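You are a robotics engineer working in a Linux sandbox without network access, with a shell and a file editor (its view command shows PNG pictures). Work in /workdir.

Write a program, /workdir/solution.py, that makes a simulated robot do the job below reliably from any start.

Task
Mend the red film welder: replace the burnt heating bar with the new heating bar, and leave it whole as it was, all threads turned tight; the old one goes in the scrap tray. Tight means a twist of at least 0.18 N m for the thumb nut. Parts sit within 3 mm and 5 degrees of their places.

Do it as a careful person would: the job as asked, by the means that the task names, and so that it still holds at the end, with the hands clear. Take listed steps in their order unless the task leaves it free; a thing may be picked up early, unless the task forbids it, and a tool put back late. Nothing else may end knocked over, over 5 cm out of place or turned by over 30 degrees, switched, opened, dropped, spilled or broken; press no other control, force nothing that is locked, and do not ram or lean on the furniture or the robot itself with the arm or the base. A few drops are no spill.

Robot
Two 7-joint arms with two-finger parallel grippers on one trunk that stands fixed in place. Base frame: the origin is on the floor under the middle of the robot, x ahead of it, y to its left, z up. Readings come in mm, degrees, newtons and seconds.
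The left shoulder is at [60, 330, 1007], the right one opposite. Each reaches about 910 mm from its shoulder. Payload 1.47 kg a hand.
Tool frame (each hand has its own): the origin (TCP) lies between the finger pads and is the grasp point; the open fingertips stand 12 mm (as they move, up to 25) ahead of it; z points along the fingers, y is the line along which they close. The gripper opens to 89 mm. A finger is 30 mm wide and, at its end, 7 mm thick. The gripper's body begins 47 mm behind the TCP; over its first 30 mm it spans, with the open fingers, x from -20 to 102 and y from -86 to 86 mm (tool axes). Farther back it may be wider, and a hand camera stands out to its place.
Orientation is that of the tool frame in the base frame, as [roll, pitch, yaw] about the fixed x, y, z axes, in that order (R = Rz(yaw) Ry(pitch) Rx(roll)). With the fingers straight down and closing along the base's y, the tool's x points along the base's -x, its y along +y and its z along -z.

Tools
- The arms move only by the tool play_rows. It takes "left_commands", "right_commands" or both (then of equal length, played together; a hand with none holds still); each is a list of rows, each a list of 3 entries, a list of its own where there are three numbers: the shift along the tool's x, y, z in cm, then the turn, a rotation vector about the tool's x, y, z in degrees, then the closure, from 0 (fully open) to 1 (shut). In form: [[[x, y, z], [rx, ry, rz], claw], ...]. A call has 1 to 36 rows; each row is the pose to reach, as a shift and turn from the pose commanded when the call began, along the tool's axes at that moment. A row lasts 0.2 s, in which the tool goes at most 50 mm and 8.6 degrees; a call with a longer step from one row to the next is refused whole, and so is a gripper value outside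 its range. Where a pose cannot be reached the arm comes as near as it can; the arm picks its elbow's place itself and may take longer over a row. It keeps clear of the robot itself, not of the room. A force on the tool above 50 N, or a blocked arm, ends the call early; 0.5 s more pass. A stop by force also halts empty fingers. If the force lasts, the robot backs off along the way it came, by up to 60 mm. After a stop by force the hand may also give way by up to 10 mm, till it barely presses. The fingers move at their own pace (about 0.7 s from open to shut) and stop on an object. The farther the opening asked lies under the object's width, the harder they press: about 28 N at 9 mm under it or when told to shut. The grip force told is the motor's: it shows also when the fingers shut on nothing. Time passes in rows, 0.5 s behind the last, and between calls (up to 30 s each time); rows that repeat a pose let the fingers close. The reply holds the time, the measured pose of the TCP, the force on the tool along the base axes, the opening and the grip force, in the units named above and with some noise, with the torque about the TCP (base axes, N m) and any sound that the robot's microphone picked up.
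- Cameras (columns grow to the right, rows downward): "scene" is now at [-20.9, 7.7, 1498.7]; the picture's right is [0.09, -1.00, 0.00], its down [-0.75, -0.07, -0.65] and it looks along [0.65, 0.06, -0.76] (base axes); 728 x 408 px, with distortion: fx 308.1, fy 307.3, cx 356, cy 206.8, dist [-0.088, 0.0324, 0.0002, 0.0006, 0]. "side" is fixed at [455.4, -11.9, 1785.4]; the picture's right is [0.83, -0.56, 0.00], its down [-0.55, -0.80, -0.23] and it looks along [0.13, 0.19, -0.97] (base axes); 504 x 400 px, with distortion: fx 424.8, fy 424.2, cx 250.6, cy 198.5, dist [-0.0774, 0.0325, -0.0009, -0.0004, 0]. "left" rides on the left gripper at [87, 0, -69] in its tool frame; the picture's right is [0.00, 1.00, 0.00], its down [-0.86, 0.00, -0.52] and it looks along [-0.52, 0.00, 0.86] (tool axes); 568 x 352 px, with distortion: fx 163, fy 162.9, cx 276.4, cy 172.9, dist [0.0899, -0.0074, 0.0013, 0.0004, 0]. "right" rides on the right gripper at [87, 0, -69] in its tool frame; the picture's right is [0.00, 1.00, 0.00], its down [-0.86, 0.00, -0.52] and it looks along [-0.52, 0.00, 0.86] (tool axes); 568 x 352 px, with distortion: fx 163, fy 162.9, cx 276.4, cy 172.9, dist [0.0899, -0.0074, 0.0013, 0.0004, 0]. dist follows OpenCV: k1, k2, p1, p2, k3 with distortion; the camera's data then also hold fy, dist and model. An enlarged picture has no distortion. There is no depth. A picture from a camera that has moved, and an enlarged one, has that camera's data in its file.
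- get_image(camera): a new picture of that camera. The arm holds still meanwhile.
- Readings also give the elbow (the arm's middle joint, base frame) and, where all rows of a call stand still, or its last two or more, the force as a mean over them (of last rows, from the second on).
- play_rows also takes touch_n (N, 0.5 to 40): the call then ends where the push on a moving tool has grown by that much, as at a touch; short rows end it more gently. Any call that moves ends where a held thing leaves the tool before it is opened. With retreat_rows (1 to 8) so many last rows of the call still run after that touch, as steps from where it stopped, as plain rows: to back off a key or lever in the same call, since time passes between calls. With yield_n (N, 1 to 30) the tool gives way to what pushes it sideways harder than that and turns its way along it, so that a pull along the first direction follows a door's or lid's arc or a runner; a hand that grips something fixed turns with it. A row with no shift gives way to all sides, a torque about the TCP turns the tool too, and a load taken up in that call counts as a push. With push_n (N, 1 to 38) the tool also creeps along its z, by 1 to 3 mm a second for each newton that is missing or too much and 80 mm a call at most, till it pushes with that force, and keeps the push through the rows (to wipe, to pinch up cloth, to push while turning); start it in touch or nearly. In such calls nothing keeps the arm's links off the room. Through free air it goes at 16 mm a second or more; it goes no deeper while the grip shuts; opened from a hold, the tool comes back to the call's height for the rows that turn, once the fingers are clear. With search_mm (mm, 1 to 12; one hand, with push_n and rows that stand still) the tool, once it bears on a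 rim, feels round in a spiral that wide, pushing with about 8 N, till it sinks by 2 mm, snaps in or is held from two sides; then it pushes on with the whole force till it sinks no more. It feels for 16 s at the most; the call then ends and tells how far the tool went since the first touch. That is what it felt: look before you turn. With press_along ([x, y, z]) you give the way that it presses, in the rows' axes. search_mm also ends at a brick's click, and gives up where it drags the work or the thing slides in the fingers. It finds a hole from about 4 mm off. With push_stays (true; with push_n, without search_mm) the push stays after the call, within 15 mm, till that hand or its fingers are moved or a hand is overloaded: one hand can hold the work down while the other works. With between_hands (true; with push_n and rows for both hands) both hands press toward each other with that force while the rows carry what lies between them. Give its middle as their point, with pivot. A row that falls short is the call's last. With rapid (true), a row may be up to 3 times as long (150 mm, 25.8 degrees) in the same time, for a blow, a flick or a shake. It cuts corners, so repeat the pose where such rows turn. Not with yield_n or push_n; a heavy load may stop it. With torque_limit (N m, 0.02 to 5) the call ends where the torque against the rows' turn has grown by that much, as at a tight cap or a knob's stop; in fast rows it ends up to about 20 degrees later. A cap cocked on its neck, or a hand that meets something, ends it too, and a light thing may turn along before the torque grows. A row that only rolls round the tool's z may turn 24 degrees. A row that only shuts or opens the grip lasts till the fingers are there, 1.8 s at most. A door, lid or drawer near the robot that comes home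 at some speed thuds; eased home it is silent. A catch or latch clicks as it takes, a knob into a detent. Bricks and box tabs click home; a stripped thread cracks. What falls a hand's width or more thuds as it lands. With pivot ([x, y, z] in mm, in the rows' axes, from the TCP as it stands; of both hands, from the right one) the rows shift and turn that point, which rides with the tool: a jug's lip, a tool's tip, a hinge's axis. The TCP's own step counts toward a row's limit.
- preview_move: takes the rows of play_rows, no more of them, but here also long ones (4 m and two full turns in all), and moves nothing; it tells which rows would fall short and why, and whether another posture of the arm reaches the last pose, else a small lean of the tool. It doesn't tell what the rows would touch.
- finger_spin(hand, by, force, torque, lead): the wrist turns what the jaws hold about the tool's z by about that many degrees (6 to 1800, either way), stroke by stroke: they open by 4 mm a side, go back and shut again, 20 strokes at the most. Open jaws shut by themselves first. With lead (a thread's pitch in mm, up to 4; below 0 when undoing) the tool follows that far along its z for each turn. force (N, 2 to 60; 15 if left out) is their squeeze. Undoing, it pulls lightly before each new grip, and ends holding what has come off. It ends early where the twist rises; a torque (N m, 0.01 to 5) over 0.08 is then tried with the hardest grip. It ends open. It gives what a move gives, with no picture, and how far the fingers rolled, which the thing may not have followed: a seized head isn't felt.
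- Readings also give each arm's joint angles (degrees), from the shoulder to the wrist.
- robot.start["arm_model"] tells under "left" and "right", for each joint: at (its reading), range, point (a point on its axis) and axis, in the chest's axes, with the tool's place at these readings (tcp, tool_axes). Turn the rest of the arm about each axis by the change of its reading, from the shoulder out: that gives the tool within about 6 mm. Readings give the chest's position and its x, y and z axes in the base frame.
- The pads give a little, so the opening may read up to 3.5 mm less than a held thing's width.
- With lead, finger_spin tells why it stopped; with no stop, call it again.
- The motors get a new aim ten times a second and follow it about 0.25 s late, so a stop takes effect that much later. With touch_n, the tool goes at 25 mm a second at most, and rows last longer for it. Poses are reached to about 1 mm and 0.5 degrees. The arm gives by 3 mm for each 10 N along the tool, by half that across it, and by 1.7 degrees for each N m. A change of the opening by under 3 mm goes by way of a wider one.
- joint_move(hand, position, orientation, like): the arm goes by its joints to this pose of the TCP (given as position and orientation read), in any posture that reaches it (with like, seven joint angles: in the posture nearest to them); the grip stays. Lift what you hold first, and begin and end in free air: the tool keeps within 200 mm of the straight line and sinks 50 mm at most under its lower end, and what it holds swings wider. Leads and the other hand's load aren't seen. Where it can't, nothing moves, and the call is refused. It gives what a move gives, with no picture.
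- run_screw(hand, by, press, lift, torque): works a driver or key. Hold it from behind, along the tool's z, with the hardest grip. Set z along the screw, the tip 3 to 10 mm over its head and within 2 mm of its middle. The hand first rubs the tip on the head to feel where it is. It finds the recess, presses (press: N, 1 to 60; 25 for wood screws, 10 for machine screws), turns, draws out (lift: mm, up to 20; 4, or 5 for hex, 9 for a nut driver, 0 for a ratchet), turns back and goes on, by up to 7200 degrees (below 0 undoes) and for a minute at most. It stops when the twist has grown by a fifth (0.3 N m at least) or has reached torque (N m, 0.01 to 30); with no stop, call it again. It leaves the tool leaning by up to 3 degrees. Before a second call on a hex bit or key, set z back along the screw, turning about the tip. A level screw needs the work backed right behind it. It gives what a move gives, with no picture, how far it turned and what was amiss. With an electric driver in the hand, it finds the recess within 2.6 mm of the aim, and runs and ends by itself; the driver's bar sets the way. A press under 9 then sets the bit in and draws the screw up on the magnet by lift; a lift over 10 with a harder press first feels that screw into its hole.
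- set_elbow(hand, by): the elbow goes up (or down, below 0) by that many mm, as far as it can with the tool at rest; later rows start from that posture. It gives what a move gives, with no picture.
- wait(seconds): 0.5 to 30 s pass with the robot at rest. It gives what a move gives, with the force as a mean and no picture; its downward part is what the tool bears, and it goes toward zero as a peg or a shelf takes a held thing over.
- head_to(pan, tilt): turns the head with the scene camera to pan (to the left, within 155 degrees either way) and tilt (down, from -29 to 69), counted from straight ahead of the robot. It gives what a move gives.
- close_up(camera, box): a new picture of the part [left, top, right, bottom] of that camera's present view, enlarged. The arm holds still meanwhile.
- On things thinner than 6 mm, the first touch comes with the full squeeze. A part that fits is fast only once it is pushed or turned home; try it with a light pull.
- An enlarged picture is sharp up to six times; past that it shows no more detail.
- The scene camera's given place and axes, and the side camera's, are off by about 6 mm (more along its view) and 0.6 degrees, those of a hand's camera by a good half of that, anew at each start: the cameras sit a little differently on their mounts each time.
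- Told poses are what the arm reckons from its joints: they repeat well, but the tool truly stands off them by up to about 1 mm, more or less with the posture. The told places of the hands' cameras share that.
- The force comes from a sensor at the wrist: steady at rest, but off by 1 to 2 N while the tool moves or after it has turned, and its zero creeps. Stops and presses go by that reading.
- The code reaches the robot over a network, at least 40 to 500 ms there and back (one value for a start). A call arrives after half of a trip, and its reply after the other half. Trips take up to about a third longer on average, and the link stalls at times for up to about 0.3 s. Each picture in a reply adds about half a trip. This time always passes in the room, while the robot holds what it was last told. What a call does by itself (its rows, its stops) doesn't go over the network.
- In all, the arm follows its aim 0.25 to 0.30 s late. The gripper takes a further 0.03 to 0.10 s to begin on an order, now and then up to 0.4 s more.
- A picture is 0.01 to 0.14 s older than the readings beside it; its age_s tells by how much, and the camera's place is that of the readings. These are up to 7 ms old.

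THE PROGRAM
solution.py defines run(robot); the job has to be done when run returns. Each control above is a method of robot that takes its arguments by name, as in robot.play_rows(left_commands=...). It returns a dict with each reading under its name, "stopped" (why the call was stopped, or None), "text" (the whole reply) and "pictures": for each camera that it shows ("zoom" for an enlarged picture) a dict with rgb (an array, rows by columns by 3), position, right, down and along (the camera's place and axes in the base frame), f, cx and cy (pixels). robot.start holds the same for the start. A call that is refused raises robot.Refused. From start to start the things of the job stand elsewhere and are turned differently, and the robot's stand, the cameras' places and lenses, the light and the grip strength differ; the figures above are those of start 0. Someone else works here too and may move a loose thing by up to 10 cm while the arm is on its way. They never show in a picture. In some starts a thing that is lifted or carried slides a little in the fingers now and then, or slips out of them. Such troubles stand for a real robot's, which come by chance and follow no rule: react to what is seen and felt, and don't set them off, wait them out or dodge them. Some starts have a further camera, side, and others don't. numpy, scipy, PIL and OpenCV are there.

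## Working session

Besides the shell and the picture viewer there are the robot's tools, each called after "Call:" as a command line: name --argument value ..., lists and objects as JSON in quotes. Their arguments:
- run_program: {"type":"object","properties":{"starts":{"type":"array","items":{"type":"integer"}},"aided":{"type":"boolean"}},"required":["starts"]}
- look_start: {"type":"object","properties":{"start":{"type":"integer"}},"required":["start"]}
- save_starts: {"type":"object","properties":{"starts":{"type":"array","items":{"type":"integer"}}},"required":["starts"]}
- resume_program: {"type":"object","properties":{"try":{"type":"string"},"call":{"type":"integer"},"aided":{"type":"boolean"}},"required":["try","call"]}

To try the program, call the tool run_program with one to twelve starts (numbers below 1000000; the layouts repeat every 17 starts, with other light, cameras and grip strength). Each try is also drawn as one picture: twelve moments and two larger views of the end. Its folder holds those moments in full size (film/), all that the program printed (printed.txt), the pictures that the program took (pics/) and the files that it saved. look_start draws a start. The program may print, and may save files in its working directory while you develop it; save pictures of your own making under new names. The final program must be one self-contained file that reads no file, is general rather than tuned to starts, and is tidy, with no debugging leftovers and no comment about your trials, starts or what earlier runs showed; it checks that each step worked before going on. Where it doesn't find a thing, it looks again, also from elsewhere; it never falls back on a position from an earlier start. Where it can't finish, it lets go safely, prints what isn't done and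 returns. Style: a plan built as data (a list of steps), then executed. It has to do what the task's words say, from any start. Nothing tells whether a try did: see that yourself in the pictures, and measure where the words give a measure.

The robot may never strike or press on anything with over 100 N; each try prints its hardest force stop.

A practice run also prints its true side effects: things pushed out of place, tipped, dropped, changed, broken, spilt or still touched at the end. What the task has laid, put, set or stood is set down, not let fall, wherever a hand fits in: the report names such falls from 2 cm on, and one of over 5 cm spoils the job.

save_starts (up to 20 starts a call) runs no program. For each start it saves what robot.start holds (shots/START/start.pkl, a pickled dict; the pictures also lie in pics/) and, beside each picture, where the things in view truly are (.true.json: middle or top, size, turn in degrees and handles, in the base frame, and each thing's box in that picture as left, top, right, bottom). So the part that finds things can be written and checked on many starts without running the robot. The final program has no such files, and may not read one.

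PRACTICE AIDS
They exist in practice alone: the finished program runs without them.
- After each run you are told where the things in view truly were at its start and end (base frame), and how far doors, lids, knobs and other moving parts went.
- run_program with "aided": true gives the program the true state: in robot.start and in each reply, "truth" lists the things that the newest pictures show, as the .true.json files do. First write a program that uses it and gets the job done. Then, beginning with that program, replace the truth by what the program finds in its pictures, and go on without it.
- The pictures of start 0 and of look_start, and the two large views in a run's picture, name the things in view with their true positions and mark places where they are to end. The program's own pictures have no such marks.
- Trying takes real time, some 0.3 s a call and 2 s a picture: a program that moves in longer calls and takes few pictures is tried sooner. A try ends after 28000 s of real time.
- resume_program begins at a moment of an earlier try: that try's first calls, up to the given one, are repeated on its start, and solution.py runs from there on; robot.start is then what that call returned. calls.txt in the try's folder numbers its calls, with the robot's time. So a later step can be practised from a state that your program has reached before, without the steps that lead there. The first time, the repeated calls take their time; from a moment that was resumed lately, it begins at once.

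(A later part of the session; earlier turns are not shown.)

```bash
cd /workdir; cat dev/p5_job.py | sed -n 1,430p
```

```text
# ---------------------------------------------------------------- the work

SURE = 0.6
ATTEMPTS = 6
THREAD_TURN = THREAD_TRAVEL * 360 / PITCH
SNUG_TWIST, TIGHT_TWIST, AIMED_TWIST, HARDEST_TWIST = 0.16, 0.18, 0.26, 0.55
HEAD_TURNS = [(0, 0), (25, 0), (-25, 0), (0, -12), (55, 0), (-55, 0), (100, 0), (-100, 0)]
CALIBRATION_LOOKS = [(-110, (0, 0, 55)), (-60, (85, 50, 75)), (0, (0, 0, 55)), (0, (60, -70, 120)),
                     (60, (90, -30, 65)), (110, (0, 0, 55))]


def found(fit):
    return fit.support > SURE and fit.seen > 0.7


class Job:
    """The steps of the repair and the skills they are made of."""

    def __init__(self, robot):
        self.robot, self.bench = robot, Bench()
        self.hands = [Hand(robot, 'left'), Hand(robot, 'right')]
        self.scene_welder, self.empty_places = None, []

    # Moving.

    def check_move(self, hand, stopped=None):
        part = hand.held
        if part and hand.gap < part.size[1] - 6:
            part.fit, part.lies, hand.held = hand.hold.on(hand.frame), 'lost', None
            raise Trouble(f'the {part.name} slipped out of the fingers')
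        if stopped:
            raise Trouble(f'the {hand.name} hand was stopped: {stopped}')

    def shift(self, hand, *waypoints, **options):
        """A move that nothing should stop."""
        self.check_move(hand, hand.move(*waypoints, **options))

    def feel(self, hand, pose, step, force=3.0):
        """A move that ends at a touch. Tells whether there was one."""
        stopped = hand.move(pose, step=step, touch_n=force)
        self.check_move(hand)
        return bool(stopped)

    def go(self, hand, pose, gap=None):
        """Through free air to a pose, with the other hand out of the way."""
        for other in self.hands:
            if other is not hand:
                self.park(other)
        self.travel(hand, pose, gap)

    def park(self, hand):
        if flat_distance(hand.aim, hand.rest) > 30:
            self.travel(hand, hand.rest, None)
            hand.unwind()

    def travel(self, hand, pose, gap):
        bench, gap = self.bench, hand.opening if gap is None or hand.held else gap
        way = hand.route(pose, bench.boxes(), TRAVEL_HEIGHT, max(gap, hand.gap), OVER_BOARD.on(bench.board))
        pace = dict(step=32.0) if hand.held else dict(step=65.0, turn=16.0, rapid=True)
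        self.check_move(hand, hand.glide(*way, gap=gap, **pace))
        if pose is not hand.rest and np.abs(hand.pose - pose).max() > 10:
            self.park(hand)
            raise Trouble(f'the {hand.name} arm falls short')

    def go_to_see(self, hand, points, wish, gap):
        gap = hand.gap if hand.held else gap
        self.go(hand, self.bench.viewpoint(hand, points, wish, gap, 10 if hand.calibrated else 18), gap)

    def hands_for(self, place):
        """The hands, the nearer one first."""
        return sorted(self.hands, key=lambda hand: flat_distance(hand.shoulder, place) + 60 * (not hand.calibrated))

    # Finding things from afar.

    def draw_back(self):
        """Bring both hands in toward the robot, clear of the bench and of the head camera's view."""
        for hand in self.hands:
            near = at_height(hand.aim, max(hand.aim[2], hand.rest[2]))
            near[0] = min(near[0], hand.rest[0])
            self.shift(hand, near, hand.rest, gap=FULL_GAP, step=65.0, turn=16.0, rapid=True)
            hand.unwind()

    def scene_picture(self):
        return View(self.robot.get_image(camera='scene')['pictures']['scene'])

    def scene_close_up(self, whole, points):
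        return View(self.robot.close_up(camera='scene', box=whole.box_round(points))['pictures']['zoom'])

    def find_furniture(self):
        """Find welder, board and tray with the head camera, turning it until they are seen. Returns the picture."""
        bench, (pan, tilt) = self.bench, self.hands[0].reply['head pan, tilt']
        for aside, down in HEAD_TURNS:
            if aside or down:
                self.robot.head_to(pan=float(np.clip(pan + aside, -150, 150)), tilt=tilt + down)
            whole = self.scene_picture()
            welder = find_welder(whole, whole.position + unit(bearing(whole.axes[:, 2])) * 700, 650)
            if welder.support < 0.45 or welder.seen < 0.9:
                continue
            around = block(1000, 460, BOARD_TOP, 900).on(find_board(whole, welder.position))
            view = self.scene_close_up(whole, around.corners())
            welder, board = find_welder(view, welder.position, 60, welder.yaw), find_board(view, welder.position)
            tray = find_tray(view, board.position, 450)
            if min(welder.support, board.support, tray.support) > 0.45:
                bench.set_welder(welder)
                bench.board, bench.tray, self.scene_welder = board, tray, welder
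                return view
        raise Trouble('welder, board and tray are not all to be seen')

    def leave_out_known(self, view, part, places=('bench', 'welder')):
        """Hide the welder's arm and the parts in these places that could be taken for this one."""
        view.hide(WELDER_ARM.on(self.bench.welder).corners())
        for other in self.bench.parts:
            if other is not part and other.lies in places and other.is_nut == part.is_nut:
                view.hide(other.box.on(other.fit).corners())
        return view

    def scene_guesses(self, part, floor):
        """Places where the head camera sees something like the part, the best first."""
        bench, top, whole = self.bench, floor + part.size[2], self.scene_picture()
        view = self.leave_out_known(self.scene_close_up(whole, BOARD.on(bench.board).corners()), part)
        view.keep(BOARD.on(bench.board).corners(0.98) + UP * (top - BOARD_TOP))
        view.hide(TRAY.on(bench.tray).corners(1.05))
        view.hide(WELDER_BASE.on(bench.welder).corners())
        fits = []
        for rough in search_part(view, part, bench.board.position, 440, top)[:2]:
            close = self.scene_close_up(whole, block(380, 380, floor, top).on(level(rough.position, 0)).corners())
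            fits += search_part(self.leave_out_known(close, part), part, rough.position, 70, top)[:1]
        return sorted(fits, key=lambda fit: -fit.support)

    # Finding things closely, with a hand's camera.

    @staticmethod
    def sight(hand, mark, guess, within):
        edges = guess.place(mark.edges(guess.local(hand.eye.on(hand.frame).position)).points)
        view = hand.look(np.vstack([edges + (within + 2) * unit(angle) for angle in range(0, 360, 90)]))
        return view, mark.find(view, guess, within)

    def look_from_above(self, hand, points, height=190.0, beyond=0.0):
        place = points.mean(axis=0)
        wish, gap = pose_with([65 - beyond, 0, height], place, hand.azimuth(place)), hand.gap if hand.held else FULL_GAP
        self.go(hand, self.bench.viewpoint(hand, points, wish, gap, 35), gap)
        return hand.look()

    def sight_welder(self, hand, nuts, guess, within, freedom):
        """Take the welder's place from close-ups of these nuts' studs. Tells whether they showed and agreed."""
        bench, sightings, fits = self.bench, [], []
        for mark, at in map(bench.stud_mark, nuts):
            view, fit = self.sight(hand, mark, at.on(guess), within)
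            if not found(fit):
                return False
            sightings, fits = sightings + [(at.position, view, fit.position)], fits + [fit]
        welder, miss = fit_sightings(sightings, guess, freedom)
        if miss > 0.8:
            return False
        bench.set_welder(level(welder.position, welder.yaw))
        for nut, fit in zip(nuts, fits):
            if nut.lies == 'welder':
                nut.fit = Fit(nut.fit.position, fit.axes)
        return True

    def refind_welder(self, hand):
        """Find the welder from high above. Its colour only gives hints: a place counts where both studs show."""
        known = self.bench.welder
        for height, beyond in ((150, 20), (200, 70), (230, -30)):
            view = self.look_from_above(hand, known.place([(x, 0, BED_TOP) for x in (-130, 119)]), height, beyond)
            hint = find_welder(view, known.position, 150, known.yaw)
            for guess in [known] + [hint.moved([along, 0, 0, 0, 0, 0]) for along in (0, 40, -40, 80)]:
                if self.sight_welder(hand, self.bench.nuts, guess, 25, np.array([20, 20, 3, 0, 0, 5])):
                    return
        raise Trouble('the welder is not where it was')

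    def locate_welder(self, hand, nuts, wish):
        """Find the welder closely, by the tops of these nuts' studs, from about the wished pose."""
        bench = self.bench
        freedom = np.array([20, 20, 1, 0, 0, 5] if len(nuts) > 1 else [20, 20, 0, 0, 0, 0])
        for within, turn in ((5, 0), (14, 25), (14, -25)):
            before = bench.welder
            rims = [mark.rim(at.on(before).position, 5) for mark, at in map(bench.stud_mark, nuts)]
            self.go_to_see(hand, np.vstack(rims), wish + [0, 0, 0, turn, 0, 0], 60.0)
            if self.sight_welder(hand, nuts, before, within, freedom):
                return
            if within > 5:
                self.refind_welder(hand)
                wish = np.append(bench.welder.place(before.local(wish[:3])), wish[3:])
        raise Trouble('the studs cannot be made out')

    def measure_lying(self, hand, part, within):
        """A flat part's place from close-ups of its holes, or None. Its height is known better than they tell it."""
        views, fits = zip(*[self.sight(hand, part.mark, hole.on(part.fit), within) for hole in part.holes])
        if not all(map(found, fits)):
            return None
        fit, eye, top = fits[0], views[0].position, part.fit.position[2]
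        if not part.is_nut:
            sightings = [(hole.position, view, seen.position) for hole, view, seen in zip(part.holes, views, fits)]
            depth = 0.3 if hand.calibrated else 5.0
            rough = fit_sightings(sightings, part.fit, np.array([15, 15, depth, 0, 0, 10]))[0]
            fit = fit_outline(views, part.outline, rough, np.array([2, 2, depth, 0, depth / 10, 2]), (0.8, 0.5))
        place = eye + (fit.position - eye) * (eye[2] - top) / (eye[2] - fit.position[2])
        return level(place, fit.yaw, top) if fit.support > SURE else None

    def measure_held(self, hand):
        """See how the part now lies in the fingers. It slides down most easily, and one picture shows depth poorly."""
        part = hand.held
        views = [hand.look(block(60, 50, -10, 0).on(hole.on(hand.hold.on(hand.frame))).corners(), at_load=True)
                 for hole in part.holes]
        guess = hand.hold.on(hand.frame)
        spread = np.array([2, 2, 3, 3, 3, 10] if part.is_nut else [4, 0.3, 2.5, 8, 2.5, 0.2])
        steps = np.random.default_rng(0).normal(size=(2000, 6)) * spread
        rough = search_poses(views, part.wire, *stirred(guess.position, guess.axes, steps))
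        seen = best_of(polish(views, part.wire, fit) for fit in rough)
        sightings = [(hole.position, view, hole.on(seen).position) for hole, view in zip(part.holes, views)
                     if view.shows(view.project(hole.on(seen).position[None]))[0]]
        if seen.support > SURE and sightings:
            leaning = Rotation.align_vectors(seen.axes[:, 2], guess.axes[:, 2])[0]
            if leaning.magnitude() > math.radians(6 if part.is_nut else 2):
                guess = Fit(guess.position, leaning.as_matrix() @ guess.axes)
            freedom = np.array([0.8, 0.8, 3, 0, 0, 0] if part.is_nut else [0.8, 0.8, 3, 0, 2, 0.5])
            hand.hold = fit_sightings(sightings, guess, freedom)[0].within(hand.frame)

    def measure_in_space(self, hand, part, guess):
        """From three sides: the place of a part that may lie at any height and tilt, or None."""
        bench, views = self.bench, []
        around = block(part.size[0] + 60, part.size[1] + 50, -20, 20).on(guess)
        for spot in ([20, -60, 105], [85, 0, 105], [20, 60, 105]):
            wish = pose_with(spot, guess.position, hand.azimuth(guess.position))
            self.go_to_see(hand, part.rims(guess, 12), wish, FULL_GAP)
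            views.append(self.leave_out_known(hand.look(around.corners()), part, ('bench',)))
        below = part.balls(guess)[:, :3] * FLAT
        solids = [box for box in bench.solids(part) if box.distance(below + UP * box.top).min() < 50]
        floors = [box.top for box in solids if TABLE_TOP < box.top < STUD_TOP] + [bench.floor_under(part, guess)] * 3
        floors += [TABLE_TOP] * 2 * int(bench.inside_board(below).min() < 20)
        return find_fallen(views, part, guess, solids, floors + [STUD_TOP] * (bench.off_studs(part, guess) < 30))

    def measure_anew(self, hand, part, guess):
        """Note how a part lies about a place. Tells whether it is there."""
        if not hand.calibrated:
            with contextlib.suppress(Trouble):
                self.calibrate(hand, part)
        fit = self.measure_in_space(hand, part, guess)
        if fit:
            part.inverted = fit.tilt > 90
            fit = part.flipped(fit) if part.inverted else fit
            self.bench.put(part, fit.moved([0, 0, 0, 0, 0, 180 * (abs(wrap(fit.yaw - part.fit.yaw)) > 90)]))
        return bool(fit)

    def guesses(self, part):
        """Places where a part may be: near its last place or below it, then anywhere on the board."""
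        bench, last = self.bench, part.fit
        below = level(last.position, last.yaw, bench.floor_under(part, last) + part.size[2])
        board = [bench.board.place([x, 0, 0]) for x in (-330, -110, 110, 330)]
        if bench.off_studs(part, below) < 10:
            yield below
        for place in [last.position] + sorted(board, key=lambda place: flat_distance(place, last.position)):
            view = self.look_from_above(self.hands_for(place)[0], (FLAT * place + UP * TRAY_RIM)[None], 200, 30)
            self.leave_out_known(view, part)
            fits = [fit for floor in (BOARD_TOP + 2, TRAY_RIM, BED_TOP + 6)
                    for fit in search_part(view, part, place, 200, floor + part.size[2]) if fit.support > 0.3]
            fresh = (fit for fit in sorted(fits, key=lambda fit: -fit.support) if not self.was_empty(fit))
            yield from (level(fit.position, fit.yaw, fit.position[2]) for fit in itertools.islice(fresh, 3))
            if place is last.position and not self.was_empty(below):
                yield below

    def was_empty(self, guess):
        return any(flat_distance(guess.position, other.position) < 12 and abs(wrap(guess.yaw - other.yaw, 180)) < 30
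                   for other in self.empty_places[-40:])

    def refind(self, part):
        part.lies = 'lost'
        for guess in self.guesses(part):
            for hand in self.hands_for(guess.position):
                with contextlib.suppress(NoView):
                    if self.measure_anew(hand, part, guess):
                        return self.empty_places.clear()
                    break
            self.empty_places.append(guess)
        raise Trouble(f'the {part.name} is not to be seen')

    def whereabouts(self, part):
        if part.lies == 'lost':
            self.refind(part)
        return part.lies

    def locate_part(self, hand, part, wish, within=12):
        """Find a loose part from about the wished pose. Tells whether it lies where it was thought to."""
        if part.is_plain:
            self.go_to_see(hand, part.rims(part.fit, within - 9), wish, 60.0)
            fit = self.measure_lying(hand, part, within)
            if fit:
                part.fit = fit
                return True
        elif self.measure_anew(hand, part, part.fit):
            return True
        self.refind(part)
        return False

    def calibrate(self, hand, part):
        """Learn how a hand's camera sits, by looking from all round at the welder's studs or at a flat part's holes."""
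        bench = self.bench
        flat = [other for other in bench.parts if other.is_plain and other.lies in ('bench', 'welder')]
        if not flat:
            raise Trouble(f'there is nothing to check the {hand.name} camera by')
        if part not in flat:
            part = min(flat, key=lambda other: flat_distance(other.fit.position, hand.shoulder))
        if part.lies == 'welder':
            self.refind_welder(hand)
            marks, frame = [bench.stud_mark(nut) for nut in bench.nuts], bench.welder
        else:
            wish = pose_with([45, 0, 90], part.fit.position, hand.azimuth(part.fit.position))
            if not self.locate_part(hand, part, wish, 20):
                return
            marks, frame = [(part.mark, hole) for hole in part.holes], part.fit
        main, at = min(marks, key=lambda pair: flat_distance(pair[1].on(frame).position, hand.shoulder))
        sightings, misses = [], []
        for turn, spot in sorted(CALIBRATION_LOOKS, key=lambda look: look[0] * hand.side):
            place = at.on(frame).position
            self.go_to_see(hand, main.rim(place, 8), pose_with(spot, place, hand.azimuth(place) + turn), 70.0)
            for mark, hole in marks:
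                if hand.sees(hand.pose[None], mark.rim(hole.on(frame).position, 3), hand.gap)[0]:
                    view, fit = self.sight(hand, mark, hole.on(frame), 8 if len(sightings) > 4 else 20)
                    sightings += [(hole.position, view, fit.position)] * found(fit)
            if sightings:
                hand.camera_fix, frame, misses = solve_camera(sightings, frame)
        good = sum(miss < 0.5 for miss in misses)
        if good < 5 or good < len(misses) - 2:
            hand.camera_fix = np.zeros(6)
            raise Trouble(f'the pictures of the {hand.name} camera do not agree')
        hand.calibrated = True
        if part.lies == 'welder':
            self.correct_survey(frame)
        else:
            part.fit = frame

    def correct_survey(self, welder):
        """The head camera is off by about the same for all that it saw."""
        bench, seen = self.bench, self.scene_welder
        bench.set_welder(welder)
        if seen and flat_distance(welder.position, seen.position) < 40:
            for fit in filter(None, (bench.board, bench.tray, bench.rails, bench.new_bar.fit)):
                fit.position = fit.position + FLAT * (welder.position - seen.position)
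        self.scene_welder = None

    # Taking and setting down.

    def take(self, hand, part, pose, gap):
        """Go down round a part and shut the fingers on it."""
        self.go(hand, raised(pose, HOVER), gap)
        if self.feel(hand, pose, 5, 6.0) and hand.pose[2] > pose[2] + 2:
            if part.lies == 'bench':
                under_tips = [block(20, 4, TIP, TIP + 15, y=side * (gap / 2 + 4)) for side in (-1, 1)]
                self.bench.snags += [box.on(hand.frame) for box in under_tips]
            self.shift(hand, raised(pose, HOVER))
            raise Trouble(f'the fingers met something beside the {part.name}')
        hand.settle(at_height(pose, max(pose[2], hand.aim[2])), 0.9)
        hand.set_gap(0)
        if abs(hand.gap - part.size[1] + 1) > 3.5:
            hand.set_gap(gap)
            self.shift(hand, raised(pose, HOVER))
            raise Trouble(f'the fingers did not get the {part.name}')

    def pick(self, hand, part, hold):
        """Lift a part. Tells False where the grasp has to be planned anew."""
        bench = self.bench
        if not hand.calibrated:
            self.calibrate(hand, part)
            return False
        wish = raised(bench.choose(hand, part, hold, [(part.fit, 0.0)])[1], HOVER)
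        if part.lies == 'welder':
            self.locate_welder(hand, bench.nuts, wish)
        elif not self.locate_part(hand, part, wish) or part.lies == 'welder':
            return False
        cost, pose, _ = bench.choose(hand, part, hold, [(part.fit, 0.0)])
        if not np.isfinite(cost):
            return False
        self.take(hand, part, pose, part.size[1] + 16)
        self.lift(hand, part, hold)
        return True

    def lift(self, hand, part, hold):
        hand.held, hand.hold, part.lies = part, hold, 'hand'
        self.bench.snags, self.bench.nudges = [], []
        top = raised(hand.aim, HOVER)
        self.shift(hand, raised(top, -8), step=4)
        self.shift(hand, top)

    def lower(self, hand, pose):
        """Lower a held part to about the pose, until it bears. Tells how far above the pose that was."""
        if not self.feel(hand, raised(pose, 4), 5, 5.0) and not self.feel(hand, raised(pose, -3), 0.8):
            self.feel(hand, raised(pose, -14), 1.2)
        return hand.pose[2] - pose[2]

    def release(self, hand, fit):
        """Let go of the held part, which stays at the fit."""
        part, hand.held = hand.held, None
        self.bench.put(part, fit)
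        hand.set_gap(part.size[1] + 12)
        self.shift(hand, raised(hand.aim, HOVER), step=15)

    def place_for(self, hand, options):
        """The pose and the place for the held part. Where fingertips stand out below it, they set down first."""
        for rise in (0, 4, 8):
            lifted = [(Fit(fit.position + UP * rise, fit.axes), cost) for fit, cost in options]
            cost, pose, target = self.bench.choose(hand, hand.held, hand.hold, lifted)
            if np.isfinite(cost):
                return pose, target
        raise Trouble(f'there is nowhere to set the {hand.held.name} down')

    def set_down(self, hand, options):
        """Set the held part down at the best of some places."""
        bench, part = self.bench, hand.held
        for _ in range(4):
            pose, target = self.place_for(hand, options)
            self.go(hand, raised(pose, HOVER))
            if hand.calibrated and not part.inverted:
                self.measure_held(hand)
                pose = hand.poses_for([hand.hold], [target])[0]
            self.shift(hand, raised(pose, HOVER - 10))
            if self.lower(hand, pose) < (6 if hand.calibrated else 10):
                fit = hand.hold.on(hand.frame)
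                return self.release(hand, level(fit.position, fit.yaw, bench.floor_under(part, fit) + part.size[2]))
            options = [option for option in options if flat_distance(option[0].position, target.position) > 30]
            self.shift(hand, raised(pose, HOVER))
        raise Trouble(f'the {part.name} meets something wherever it is set down')

    def holder(self, part):
        return next((hand for hand in self.hands if hand.held is part), None)

    def nudge(self, part):
        """Slide or topple a part that cannot be gripped as it lies, with the tips of the shut fingers."""
```

```bash
cd /workdir; cat dev/p5_job.py | sed -n 430,840p
```

```text
        """Slide or topple a part that cannot be gripped as it lies, with the tips of the shut fingers."""
        plan = self.bench.plan_nudge(part, self.hands)
        hand, shift = plan.hand, np.append(plan.shift, np.zeros(3))
        self.go(hand, raised(plan.pose, HOVER), 0.0)
        touched = self.feel(hand, raised(plan.pose, 0 if part.is_on_edge else -8), 4.0)
        if touched:
            hand.press(between(hand.aim, hand.aim + shift, 4, 8))
        elif part.is_on_edge:
            self.feel(hand, hand.aim + shift, 4.0)
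        self.shift(hand, at_height(hand.aim, plan.pose[2] + HOVER), step=10)
        self.bench.snags.clear()
        self.bench.nudges.append((part.middle, plan.shift))
        for mover, fit in plan.outcome.items():
            mover.fit, mover.lies = fit, 'lost'
        for mover in plan.outcome:
            if not self.measure_anew(hand, mover, mover.fit):
                self.refind(mover)

    def fetch(self, part, targets):
        """Get a part into a hand that can take it to one of the places that targets() gives."""
        bench = self.bench
        for _ in range(8):
            if self.holder(part):
                return self.holder(part)
            carry = bench.plan_fetch(part, self.hands, targets())
            if carry.hand:
                if self.pick(carry.hand, part, carry.hold) and carry.relay:
                    self.set_down(carry.hand, [(carry.target, 0.0)] + bench.free_options(part, self.hands, 30))
            elif part.lies == 'bench':
                self.nudge(part)
            else:
                raise Trouble(f'the {part.name} is out of reach')
        raise Trouble(f'the {part.name} could not be picked up')

    def lay_between_hands(self, part):
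        def places():
            return self.bench.free_options(part, self.hands, 60)

        self.set_down(self.fetch(part, places), places())

    def feel_face(self, hand, pose, depth):
        """Touch a part with the shut fingers. Returns the pose at which they reach so deep past its face."""
        self.travel(hand, backed(pose, depth + 10), 0.0)
        if not self.feel(hand, backed(pose, depth - 7), 0.8):
            raise Trouble(f'the {hand.name} hand feels nothing')
        beyond = frame_of(pose).local(hand.pose[:3])[2]
        self.shift(hand, backed(hand.aim, 4))
        return backed(pose, tip_depth(NUT_GAP - 10) - tip_depth(0) - depth - beyond)

    def pass_on(self, part, plan):
        """Hand a part over in the air."""
        giver, taker, gap = plan.giver, plan.taker, part.size[1] + 16
        self.go(giver, upright_behind(plan.pose))
        self.travel(giver, plan.pose, None)
        pose = taker.poses_for([plan.take], [part.flipped(giver.hold.on(giver.frame))])[0]
        self.travel(taker, upright_behind(pose), gap)
        self.travel(taker, backed(pose, HANDOVER_RUN), gap)
        pose = self.feel_face(taker, pose, TIP - plan.take.position[2]) if part.is_nut else backed(pose, -1.5)
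        taker.set_gap(gap)
        self.feel(taker, pose, 6, 5.0)
        self.check_move(giver, taker.set_gap(0))
        if abs(taker.gap - giver.gap) > 1.5:
            raise Trouble(f'the {taker.name} hand does not get hold of the {part.name}')
        giver.held, taker.held, taker.hold, part.inverted = None, part, plan.take, False

    def turn_over(self, part):
        """Bring an inverted part to lie the right way up."""
        bench = self.bench
        for _ in range(6):
            plan = bench.plan_handover(part, self.hands) if bench.is_aside(part) else Handover(np.inf)
            if not plan.giver:
                self.lay_between_hands(part)
            elif self.pick(plan.giver, part, plan.give):
                try:
                    self.pass_on(part, plan)
                finally:
                    self.part_hands()
                self.lay_between_hands(part)
            if not part.inverted:
                return
        raise Trouble(f'the {part.name} could not be turned over')

    def part_hands(self):
        """After a handover: take the empty hands away, each to its own side."""
        for hand in self.hands:
            if not hand.held and abs(hand.aim[5]) > 60:
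                hand.set_gap(NUT_GAP + 6)
                self.shift(hand, backed(hand.aim, HANDOVER_RUN), step=10)
                self.travel(hand, upright_behind(backed(hand.aim, -HANDOVER_RUN)), None)
                self.park(hand)

    def slide_on(self, hand, pose):
        """Lower the held part over the studs; where it catches, feel for the holes. Tells whether it is on."""
        for searches_left in (2, 1, 0):
            self.feel(hand, at_height(hand.aim, pose[2] - 3), 1.0)
            if hand.pose[2] < pose[2] + (2.5 if hand.held.is_nut else 8.5):
                self.measure_held(hand)
                return self.bench.off_studs(hand.held, hand.hold.on(hand.frame)) < 2.5
            if searches_left:
                hand.press([hand.aim] * 2, search_mm=2.5)
        return False

    def press_home(self, bar, place):
        """Feel whether a bar hangs on a stud's shoulder near a place, and rub it down. Tells whether it is down."""
        across = np.append(self.bench.welder.axes[:, 1], np.zeros(3))
        for hand in sorted(self.hands, key=lambda hand: flat_distance(hand.aim, place)):
            pose = self.bench.fingertip_pose(hand, bar, [(0.0, place)], 0 * UP)
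            if pose is not None:
                break
        else:
            raise Trouble(f'the {bar.name} is out of reach')
        self.go(hand, raised(pose, HOVER), 0.0)
        for rubs_left in (3, 2, 1, 0):
            self.shift(hand, raised(pose, 20), step=10)
            hangs = self.feel(hand, raised(pose, 2.5), 1.5)
            if not hangs or not rubs_left:
                break
            hand.press([hand.aim + 2.5 * math.sin(math.radians(phase)) * across for phase in range(0, 721, 30)])
        self.shift(hand, raised(pose, HOVER), step=15)
        return not hangs

    # The nuts.

    def turning_pose(self, nut, lean, heading, top):
        """The pose at which the fingers hold a nut on its stud, with its top at this height."""
        return pose_with(nut.hold(15, 0, lean).position, FLAT * self.bench.seat(nut).position + UP * top, heading, lean)

    def stroke(self, way, nut, by, pace, press=0.0, **options):
        """Turn the held nut along its thread. Returns the angle turned and whether a twist ended the turn."""
        hand, lean = way.hand, way.lean
        first, top = hand.aim[3], frame_of(hand.aim).place(nut.hold(15, 0, lean).position)[2]
        pace, turns = min(pace, 8.3) if lean else pace, [0.0]
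        while turns[-1] < abs(by):
            left = abs(by) - turns[-1]
            turns.append(turns[-1] + min(pace, 5.0 * len(turns), left, max(5.0, 0.6 * left)))
        stopped = hand.play([self.turning_pose(nut, lean, first + turn, top - press + turn * PITCH / 360)
                             for turn in np.sign(by) * np.array(turns[1:])], **options)
        turned = hand.aim[3] - first
        height = np.clip(nut.fit.position[2] + turned * PITCH / 360, nut.seat[2], nut.seat[2] + THREAD_TRAVEL)
        nut.fit = level(nut.fit.position, nut.fit.yaw + turned, height)
        if stopped and 'torque' not in stopped:
            raise Trouble(f'turning the {nut.name} was stopped: {stopped}')
        return abs(turned), bool(stopped)

    def regrip(self, way, nut, heading):
        """Open, swing back round the nut to a heading, and shut again."""
        hand = way.hand
        headings = np.linspace(hand.aim[3], heading, 2 + int(abs(heading - hand.aim[3]) / (8.3 if way.lean else 23.5)))
        poses = [self.turning_pose(nut, way.lean, at, nut.fit.position[2]) for at in headings[1:]]
        stopped = hand.play([hand.aim] + poses + [poses[-1]] * 2, [NUT_GAP] * (len(poses) + 2) + [0.0])
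        if stopped or abs(hand.gap - nut.size[1] + 1) > 3.5:
            raise Trouble(f'the fingers lost the {nut.name}')

    @staticmethod
    def on_flats(nut, heading, sense):
        """The first heading from this one on, going in this sense, at which the fingers meet the nut's flats."""
        return heading + sense * ((sense * (nut.fit.yaw + 15 - heading)) % 30)

    def holds_fast(self, hand):
        """Pull lightly: a nut on its thread holds the hand back."""
        start, height = hand.aim.copy(), hand.pose[2]
        self.shift(hand, raised(start, 1.6), step=0.8, rest=2)
        fast = hand.pose[2] - height < 0.9
        if fast:
            self.shift(hand, start)
        return fast

    def grip_on_stud(self, nut, sense):
        """Take hold of a nut that sits on its stud, at the start of a stroke in this sense."""
        bench = self.bench
        way = bench.plan_strokes(nut, self.hands)
        if not way.hand.calibrated:
            self.calibrate(way.hand, nut)
            way = bench.plan_strokes(nut, [way.hand])
        start, top = way.low if sense > 0 else way.high, nut.fit.position[2]
        self.locate_welder(way.hand, [nut], self.turning_pose(nut, way.lean, start + 15 * sense, top + HOVER))
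        self.take(way.hand, nut, self.turning_pose(nut, way.lean, self.on_flats(nut, start, sense), top), 42.0)
        return way

    def unscrew(self, nut):
        way = self.grip_on_stud(nut, 1)
        first, total = way.hand.aim[3], (nut.fit.position[2] - nut.seat[2]) * 360 / PITCH
        while total < 2.5 * THREAD_TURN:
            total += self.stroke(way, nut, 30 * ((way.high - first) // 30), 23.5)[0]
            if total > THREAD_TURN + 40 and not self.holds_fast(way.hand):
                return self.lift(way.hand, nut, nut.hold(15, 0, way.lean))
            self.regrip(way, nut, first)
        raise Trouble(f'the {nut.name} does not come off')

    def nut_turned(self, hand, nut, since):
        """Open the fingers and see how far the nut has gone down from this heading."""
        hand.set_gap(NUT_GAP + 6)
        _, fit = self.sight(hand, NUT_MARK, nut.fit, 3)
        if fit.support > SURE:
            nut.fit = level(nut.fit.position, fit.yaw, nut.fit.position[2])
        return wrap(since - nut.fit.yaw, 30)

    def tighten(self, way, nut):
        """Turn a nut against its seat in short strokes, until it stands still under them. Tells whether it does."""
        hand, twists, turns = way.hand, [], []
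        self.nut_turned(hand, nut, 0)
        for _ in range(30):
            before, idle = nut.fit.yaw, hand.twist
            self.regrip(way, nut, self.on_flats(nut, np.clip(hand.aim[3] + 15, way.low + 45, way.high), -1))
            self.stroke(way, nut, -9, 3.0, torque_limit=HARDEST_TWIST)
            twists.append(hand.twist - idle)
            turns.append(self.nut_turned(hand, nut, before))
            if len(turns) > 1 and max(turns[-2:]) < 3 and max(twists[-2:]) > AIMED_TWIST:
                return True
            if len(twists) > 1 and max(twists[-2:]) < 0.1:
                return False
        return np.median(twists[-5:]) > TIGHT_TWIST

    def run_down(self, nut):
        """Turn a nut down its thread until it is tight, and let go."""
        way, total = self.grip_on_stud(nut, -1), 0.0
        hand = way.hand
        while total < 1.8 * THREAD_TURN:
            turned, snug = self.stroke(way, nut, -30 * ((hand.aim[3] - way.low) // 30), 12.0, 0.7 * (total < 900),
                                       torque_limit=SNUG_TWIST)
            total += turned
            if snug and self.tighten(way, nut):
                hand.set_gap(NUT_GAP + 6)
                self.shift(hand, raised(hand.aim, HOVER), step=15)
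                return hand
            self.regrip(way, nut, self.on_flats(nut, way.high, -1))
        raise Trouble(f'the {nut.name} does not get tight')

    # The steps.

    def survey(self):
        bench, bar = self.bench, self.bench.new_bar
        self.draw_back()
        view = self.find_furniture()
        guesses = self.scene_guesses(bar, RAIL_TOP)
        if guesses and guesses[0].support > 0.5:
            bar.fit = level(guesses[0].position, guesses[0].yaw, RAIL_TOP + bar.size[2])
        else:
            bar.fit = level(bench.board.position, bench.board.yaw)
            self.refind(bar)
        rails = find_rails(view, bar.fit)
        bench.rails = rails if rails.support > 0.15 else None
        yaw = bench.welder.yaw + wrap(bar.fit.yaw - bench.welder.yaw, 180)
        bench.put(bar, level(bar.fit.position, yaw, bar.fit.position[2]))

    def prepare(self):
        bench = self.bench
        self.calibrate(bench.plan_strokes(bench.outer_nut, self.hands).hand, bench.outer_nut)
        bench.keep_room(self.hands)

    def lay_aside(self, part):
        bench = self.bench
        if self.whereabouts(part) == 'welder' and part.is_nut:
            self.unscrew(part)
        if not bench.is_aside(part):
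            hand = self.fetch(part, lambda: bench.parking_options(part, self.hands))
            self.set_down(hand, bench.parking_options(part, [hand]))

    def locate_tray(self, hand):
        bench = self.bench
        for height in (130, 190, 160):
            view = self.look_from_above(hand, bench.tray.place([(x, 0, TRAY_RIM) for x in (-130, 130)]), height)
            for part in bench.parts:
                if part.lies == 'bench':
                    view.hide(part.box.on(part.fit).corners())
            tray = find_tray(view, bench.tray.position, 140)
            if tray.support > 0.4:
                bench.tray, moved = tray, flat_distance(tray.position, bench.tray.position)
                if moved < 20:
                    return
        raise Trouble('the scrap tray is not to be seen')

    def scrap(self, part):
        """A part that has fallen into the tray is taken up again and laid down, if it can be gripped."""
        bench = self.bench
        self.whereabouts(part)
        hand = self.holder(part) or self.hands_for(bench.tray.position)[0]
        self.locate_tray(hand)
        if not bench.is_in_tray(part) or bench.plan_fetch(part, self.hands, bench.tray_options(part)).hand:
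            hand = self.fetch(part, lambda: bench.tray_options(part))
            self.set_down(hand, bench.tray_options(part))
            self.locate_part(hand, part, raised(hand.aim, 30), 16)
            self.locate_tray(hand)
        if not bench.is_in_tray(part):
            raise Trouble(f'the {part.name} does not lie in the tray')

    def seat_pose(self, hand):
        part = hand.held
        cost, pose, _ = self.bench.choose(hand, part, hand.hold, self.bench.seat_options(part))
        if not np.isfinite(cost):
            self.lay_aside(part)
            raise Trouble(f'the {part.name} has to be taken hold of anew')
        return pose

    def fit_on_studs(self, part):
        bench = self.bench
        if self.whereabouts(part) == 'welder':
            return
        if part.inverted:
            self.turn_over(part)
        hand = self.fetch(part, lambda: bench.seat_options(part))
        if part.inverted:
            raise Trouble(f'the {part.name} is upside down')
        clear = STUD_TOP + part.size[2] - bench.seat(part).position[2]
        for _ in range(3):
            self.locate_welder(hand, [part] if part.is_nut else bench.nuts, raised(self.seat_pose(hand), clear + 18))
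            self.measure_held(hand)
            pose = self.seat_pose(hand)
            self.go(hand, raised(pose, clear + 16))
            self.check_move(hand, hand.glide(raised(pose, clear + 3), step=6))
            hand.settle(raised(pose, clear + 3))
            if self.slide_on(hand, pose):
                return self.release(hand, Fit(bench.seat(part).position, hand.hold.on(hand.frame).axes))
            self.shift(hand, at_height(hand.aim, pose[2] + clear + 18), step=5)
        self.lay_aside(part)
        raise Trouble(f'the {part.name} does not go over the studs')

    def fit_bar(self, bar):
        self.fit_on_studs(bar)
        if not all(self.press_home(bar, self.bench.seat(bar).place([along, 0, 0])) for along in (-60, 60)):
            self.lay_aside(bar)
            raise Trouble(f'the {bar.name} does not go all the way down')

    def screw_on(self, nut):
        self.fit_on_studs(nut)
        hand = self.run_down(nut)
        fit = self.measure_in_space(hand, nut, nut.fit)
        if fit and fit.position[2] > nut.seat[2] + 2.5:
            self.bench.put(nut, fit)
            self.unscrew(nut)
            raise Trouble(f'the {nut.name} jammed above its seat')

    def clear_hands(self):
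        for hand in self.hands:
            self.park(hand)

    # After a trouble.

    def attempt(self, name, action, *arguments):
        """Tells whether the action went through. A picture that gives nothing to reckon with is a trouble too."""
        try:
            action(*arguments)
        except (Trouble, self.robot.Refused, ValueError, cv2.error) as trouble:
            print(f'{name}: {trouble}')
            return False
        return True

    def persist(self, name, action, *parts):
        """Do a step; it begins each time from where things then are. Tells whether it got done."""
        for _ in range(ATTEMPTS):
            if self.attempt(name, action, *parts):
                return True
            self.attempt('back off', self.recover)
        return False

    def recover(self):
        """Bring the hands up out of the work."""
        for hand in self.hands:
            if not hand.held and hand.opening < NUT_GAP:
                hand.set_gap(NUT_GAP)
            if hand.aim[2] < TRAVEL_HEIGHT:
                self.shift(hand, at_height(hand.aim, TRAVEL_HEIGHT), step=8)

    def put_down_anyhow(self, hand):
        """Set down what a hand holds: at a free place, or else right where it is."""
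        with contextlib.suppress(Trouble):
            self.set_down(hand, self.bench.parking_options(hand.held, [hand]))
        if hand.held:
            self.feel(hand, at_height(hand.aim, TABLE_TOP), 3.0, 4.0)
            self.release(hand, hand.hold.on(hand.frame))

    def give_up(self):
        for hand in self.hands:
            if hand.held:
                self.attempt('set down what is held', self.put_down_anyhow, hand)
        if self.bench.welder:
            self.attempt('take the hands clear', self.clear_hands)


def make_plan(job):
    """The steps in their order: (name, action, parts)."""
    bench = job.bench
    return [
        ('look over the bench', job.survey, ()),
        ('look closely at the welder', job.prepare, ()),
        ('take off the outer thumb nut', job.lay_aside, (bench.outer_nut,)),
        ('take off the thumb nut at the hinge', job.lay_aside, (bench.inner_nut,)),
        ('take off the bar cover', job.lay_aside, (bench.cover,)),
        ('put the burnt heating bar in the scrap tray', job.scrap, (bench.old_bar,)),
        ('fit the new heating bar', job.fit_bar, (bench.new_bar,)),
        ('fit the bar cover', job.fit_bar, (bench.cover,)),
        ('screw on the thumb nut at the hinge', job.screw_on, (bench.inner_nut,)),
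        ('screw on the outer thumb nut', job.screw_on, (bench.outer_nut,)),
        ('take the hands clear', job.clear_hands, ()),
    ]


def run(robot):
    job = Job(robot)
    plan = make_plan(job)
    for number, (name, action, parts) in enumerate(plan):
        if not job.persist(name, action, *parts):
            job.give_up()
            print('Not done: ' + '; '.join(name for name, _, _ in plan[number:]))
            return
    print('The welder is mended.')
```

```bash
cd /workdir; sed -n 195,262p runs/035_start103/trace.txt | cut -c1-220
```

```text
  271.6     > place_for [left, options]
  271.6     < place_for  -> [[ 538.     83.56  766.8  -163.76   -0.      0.  ], Fit([538.    83.56 754.  ] y-178.8 t0.0 s0.00/0.00)] 
  282.5     c116 l n28  [538.7, 83.7, 806.9] [-179.8, -0.2, -163.3] g27.3/28 F [0.1, 0.0, -0.4] T [0.01, 0.03, -0.01]   J [146, -69, -98, 106, -71, 77, -95]
  282.5     > measure_held [left]
  282.5       sightings [Fit([538.04  83.82 793.39] y-178.3 t0.2 s0.00/0.00), 0.01]
  282.5 HELD thumb  change [-0.   0.2 -0.7] t0.0 err None tilt 0.2/None
  284.4     c118 l n1  [538.8, 83.7, 797.3] [-179.8, -0.2, -163.8] g27.3/28 F [0.2, 0.0, -0.1] T [0.0, 0.04, -0.01]   J [146, -70, -99, 106, -72, 76, -95]
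  284.4     > lower [left, [ 537.99   83.73  767.51 -163.76   -0.      0.  ]]
  286.3       c119 l n6 {'touch_n': 5.0} [538.6, 83.6, 771.6] [-179.8, -0.2, -163.8] g27.3/28 F [0.1, 0.2, -0.5] T [-0.02, 0.02, 0.0]   J [146, -71, -101, 106, -74, 74, -95]
  288.9       c120 l n9 {'touch_n': 3.0} [538.8, 83.6, 767.3] [-179.8, -0.2, -163.8] g27.3/28 F [0.1, -0.1, 0.3] T [-0.01, 0.0, 0.0] STOP stopped in row 9 (left hand): the force on the tool changed by as much  J [147, -7
  288.9     < lower  -> -0.20 
  288.9     > release [left, Fit([538.24  83.62 754.  ] y-178.8 t0.0 s0.00/0.00)]
  290.1       c121 l n2  [538.8, 83.6, 767.3] [-179.8, -0.2, -163.8] g40.2/0 F [0.05, 0.06, 0.06] T [-0.04, 0.01, 0.0]   J [147, -72, -102, 106, -75, 74, -95]
  291.4       c122 l n3  [538.4, 83.2, 807.5] [-179.8, -0.2, -163.8] g40.2/0 F [-0.6, 0.0, 0.2] T [-0.02, -0.09, -0.01]   J [146, -69, -98, 106, -71, 77, -96]
  291.4 STEP 4 call 122
  291.4 > lay_aside [bar cover]
  291.4   > fetch [bar cover, .]
  291.4     < plan_fetch [bar cover, [left, right], options] -> Carry(40 left hold Fit([ 0.   0.  17.8] y0.0 t180.0 s0.00/0.00) to Fit([722.67 332.6  748.  ] y-88.8 t0.0 s0.00/0.00) ) 
  291.4     > pick [left, bar cover, Fit([ 0.   0.  17.8] y0.0 t180.0 s0.00/0.00)]
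  291.4       > locate_welder [left, [thumb nut at the hinge, outer thumb nut], [618.7  -34.37 857.8  -97.08   0.     0.  ]]
  294.6         c123 l n8  [614.2, -30.1, 865.8] [-179.9, 0.1, -100.6] g60.5/0 F [-0.6, -1.1, -0.2] T [0.12, -0.1, 0.0]   J [176, -76, -92, 66, -77, 94, -39]
  294.6         > sight_welder [left, [thumb nut at the hinge, outer thumb nut], Fit([618.7  -34.37   0.  ] y-97.1 t0.0 s0.00/0.00), 5, [20 20  1  0  0  5]]
  294.6           #32 find [., ., Fit([630.41  59.91 811.  ] y82.9 t0.0 s0.00/0.00), 5] -> Fit([630.95  60.01 813.15] y83.0 t0.0 s0.79/1.00) 
  294.6           #33 find [., ., Fit([ 606.99 -128.65  811.  ] y-97.1 t0.0 s0.00/0.00), 5] -> Fit([ 606.92 -128.82  811.31] y-97.2 t0.0 s0.98/0.99) 
  294.6       sightings [Fit([618.89 -34.33   2.13] y-97.3 t0.0 s0.00/0.00), 0.09]
  294.6         < sight_welder  -> True 
  294.6       > take [left, bar cover, [618.89 -34.33 817.8  -97.29  -0.     0.  ], 42]
  296.0         c126 l n2  [615.7, -28.3, 864.9] [-179.9, 0.2, -100.2] g42.3/0 F [-0.5, -0.4, 0.1] T [0.05, -0.1, 0.0]   J [175, -76, -92, 66, -77, 94, -39]
  297.9         c127 l n10 {'touch_n': 6.0} [617.9, -30.6, 841.0] [180.0, 0.0, -98.4] g42.3/0 F [0.0, 0.1, -0.1] T [-0.02, 0.01, -0.01]   J [176, -82, -88, 66, -83, 95, -37]
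  298.7         c128 l n2  [618.0, -30.5, 840.8] [-179.9, 0.0, -97.9] g42.3/0 F [0.0, 0.1, -0.4] T [-0.01, 0.0, 0.0]   J [176, -82, -89, 66, -83, 95, -36]
  299.7         c129 l n2  [618.1, -30.4, 840.8] [-179.8, 0.1, -97.9] g42.3/0 F [-0.5, -0.1, -0.2] T [0.02, -0.07, 0.0]   J [176, -80, -91, 66, -81, 93, -36]
  300.5         c130 l n2  [618.4, -30.4, 841.5] [-179.8, 0.0, -97.9] g42.3/0 F [-0.2, -0.1, 0.0] T [0.02, -0.03, 0.0]   J [176, -80, -91, 66, -81, 93, -36]
  302.0         c131 l n2  [618.3, -30.4, 841.5] [-179.8, 0.0, -97.9] g0.0/23 F [-0.15, 0.08, -0.13] T [-0.01, 0.0, 0.0]   J [176, -80, -91, 66, -81, 93, -36]
  303.4         c132 l n2  [618.4, -30.4, 841.5] [-179.8, 0.0, -97.9] g42.0/0 F [-0.03, 0.06, -0.14] T [0.03, 0.0, 0.0]   J [176, -80, -91, 66, -81, 93, -36]
  304.2         c133 l n1  [618.5, -31.3, 843.5] [-179.8, 0.0, -97.9] g42.0/0 F [0.4, -0.3, 0.0] T [0.04, 0.06, 0.0]   J [176, -80, -91, 66, -81, 93, -36]
  304.2       ! take the fingers did not get the bar cover
  304.2     ! pick the fingers did not get the bar cover
  304.2   ! fetch the fingers did not get the bar cover
  304.2 ! lay_aside the fingers did not get the bar cover
  304.2 > recover []
  305.4   c134 l n3  [619.4, -29.7, 853.3] [-179.7, -0.5, -97.3] g42.0/0 F [0.1, -0.2, 0.1] T [0.03, 0.0, 0.0]   J [175, -79, -90, 66, -80, 94, -36]
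  305.4 STEP 4 call 134
  305.4 > lay_aside [bar cover]
  305.4   > fetch [bar cover, .]
  305.4     < plan_fetch [bar cover, [left, right], options] -> Carry(40 left hold Fit([ 0.   0.  17.8] y0.0 t180.0 s0.00/0.00) to Fit([722.67 332.6  748.  ] y-88.8 t0.0 s0.00/0.00) ) 
  305.4     > pick [left, bar cover, Fit([ 0.   0.  17.8] y0.0 t180.0 s0.00/0.00)]
  305.4       > locate_welder [left, [thumb nut at the hinge, outer thumb nut], [618.89 -34.33 857.8  -97.29   0.     0.  ]]
  307.8         c135 l n2  [618.7, -29.8, 853.4] [-179.7, -0.5, -97.4] g59.8/0 F [0.1, -0.1, -0.1] T [0.03, 0.02, 0.0]   J [175, -79, -90, 66, -80, 94, -36]
  307.8         > sight_welder [left, [thumb nut at the hinge, outer thumb nut], Fit([618.89 -34.33   0.  ] y-97.3 t0.0 s0.00/0.00), 5, [20 20  1  0  0  5]]
  307.8           #34 find [., ., Fit([630.94  59.9  811.  ] y82.7 t0.0 s0.00/0.00), 5] -> Fit([630.78  60.16 812.93] y82.9 t0.0 s0.75/1.00) 
  307.8           #35 find [., ., Fit([ 606.83 -128.56  811.  ] y-97.3 t0.0 s0.00/0.00), 5] -> Fit([ 607.06 -128.39  811.37] y-97.2 t0.0 s0.97/0.92) 
  307.8       sightings [Fit([618.94 -33.94   1.75] y-97.2 t0.0 s0.00/0.00), 0.07]
  307.8         < sight_welder  -> True 
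  307.8       > take [left, bar cover, [618.94 -33.94 817.8  -97.17  -0.     0.  ], 42]
  309.3         c138 l n2  [618.6, -29.9, 854.7] [-179.7, -0.5, -97.4] g42.0/0 F [0.1, -0.1, -0.4] T [0.01, 0.01, -0.01]   J [175, -79, -90, 66, -80, 94, -36]
  310.7         c139 l n8 {'touch_n': 6.0} [619.9, -30.2, 840.3] [-179.7, -0.4, -96.9] g42.0/0 F [-0.1, 0.1, 0.2] T [-0.01, -0.02, 0.0]   J [175, -79, -92, 66, -79, 92, -36]
  311.6         c140 l n2  [619.6, -30.0, 840.1] [-179.8, -0.5, -96.9] g42.0/0 F [0.2, 0.1, 0.1] T [-0.01, 0.03, 0.0]   J [175, -80, -91, 66, -81, 93, -35]
  312.4         c141 l n2  [618.6, -31.3, 840.2] [-179.7, -0.5, -96.9] g42.0/0 F [0.0, 0.1, -0.1] T [0.0, 0.01, 0.0]   J [175, -80, -91, 66, -81, 93, -35]
  313.5         c142 l n2  [620.2, -29.8, 839.7] [-179.8, 0.0, -96.8] g42.0/0 F [0.0, 0.1, 0.2] T [-0.01, 0.0, 0.0]   J [176, -82, -89, 66, -83, 94, -35]
  314.9         c143 l n2  [620.2, -29.6, 840.3] [-179.8, 0.0, -96.8] g0.0/22 F [-0.13, -0.04, 0.39] T [0.05, -0.02, 0.0]   J [176, -82, -89, 66, -83, 94, -35]
  316.4         c144 l n2  [620.2, -29.6, 840.2] [-179.8, 0.0, -96.8] g41.6/0 F [-0.2, -0.01, 0.32] T [-0.01, -0.03, 0.0]   J [176, -82, -89, 66, -83, 94, -35]
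  317.2         c145 l n1  [620.1, -29.9, 843.6] [-179.8, 0.0, -96.8] g41.6/0 F [0.0, -0.1, 0.4] T [0.01, 0.0, 0.01]   J [176, -81, -89, 65, -83, 94, -35]
  317.2       ! take the fingers did not get the bar cover
  317.2     ! pick the fingers did not get the bar cover
  317.2   ! fetch the fingers did not get the bar cover
  317.2 ! lay_aside the fingers did not get the bar cover
  317.2 > recover []
  318.3   c146 l n3  [620.7, -27.9, 855.4] [-179.6, -0.1, -96.9] g41.6/0 F [-0.1, -0.4, -0.2] T [0.06, -0.01, 0.0]   J [175, -78, -93, 66, -78, 92, -36]
```

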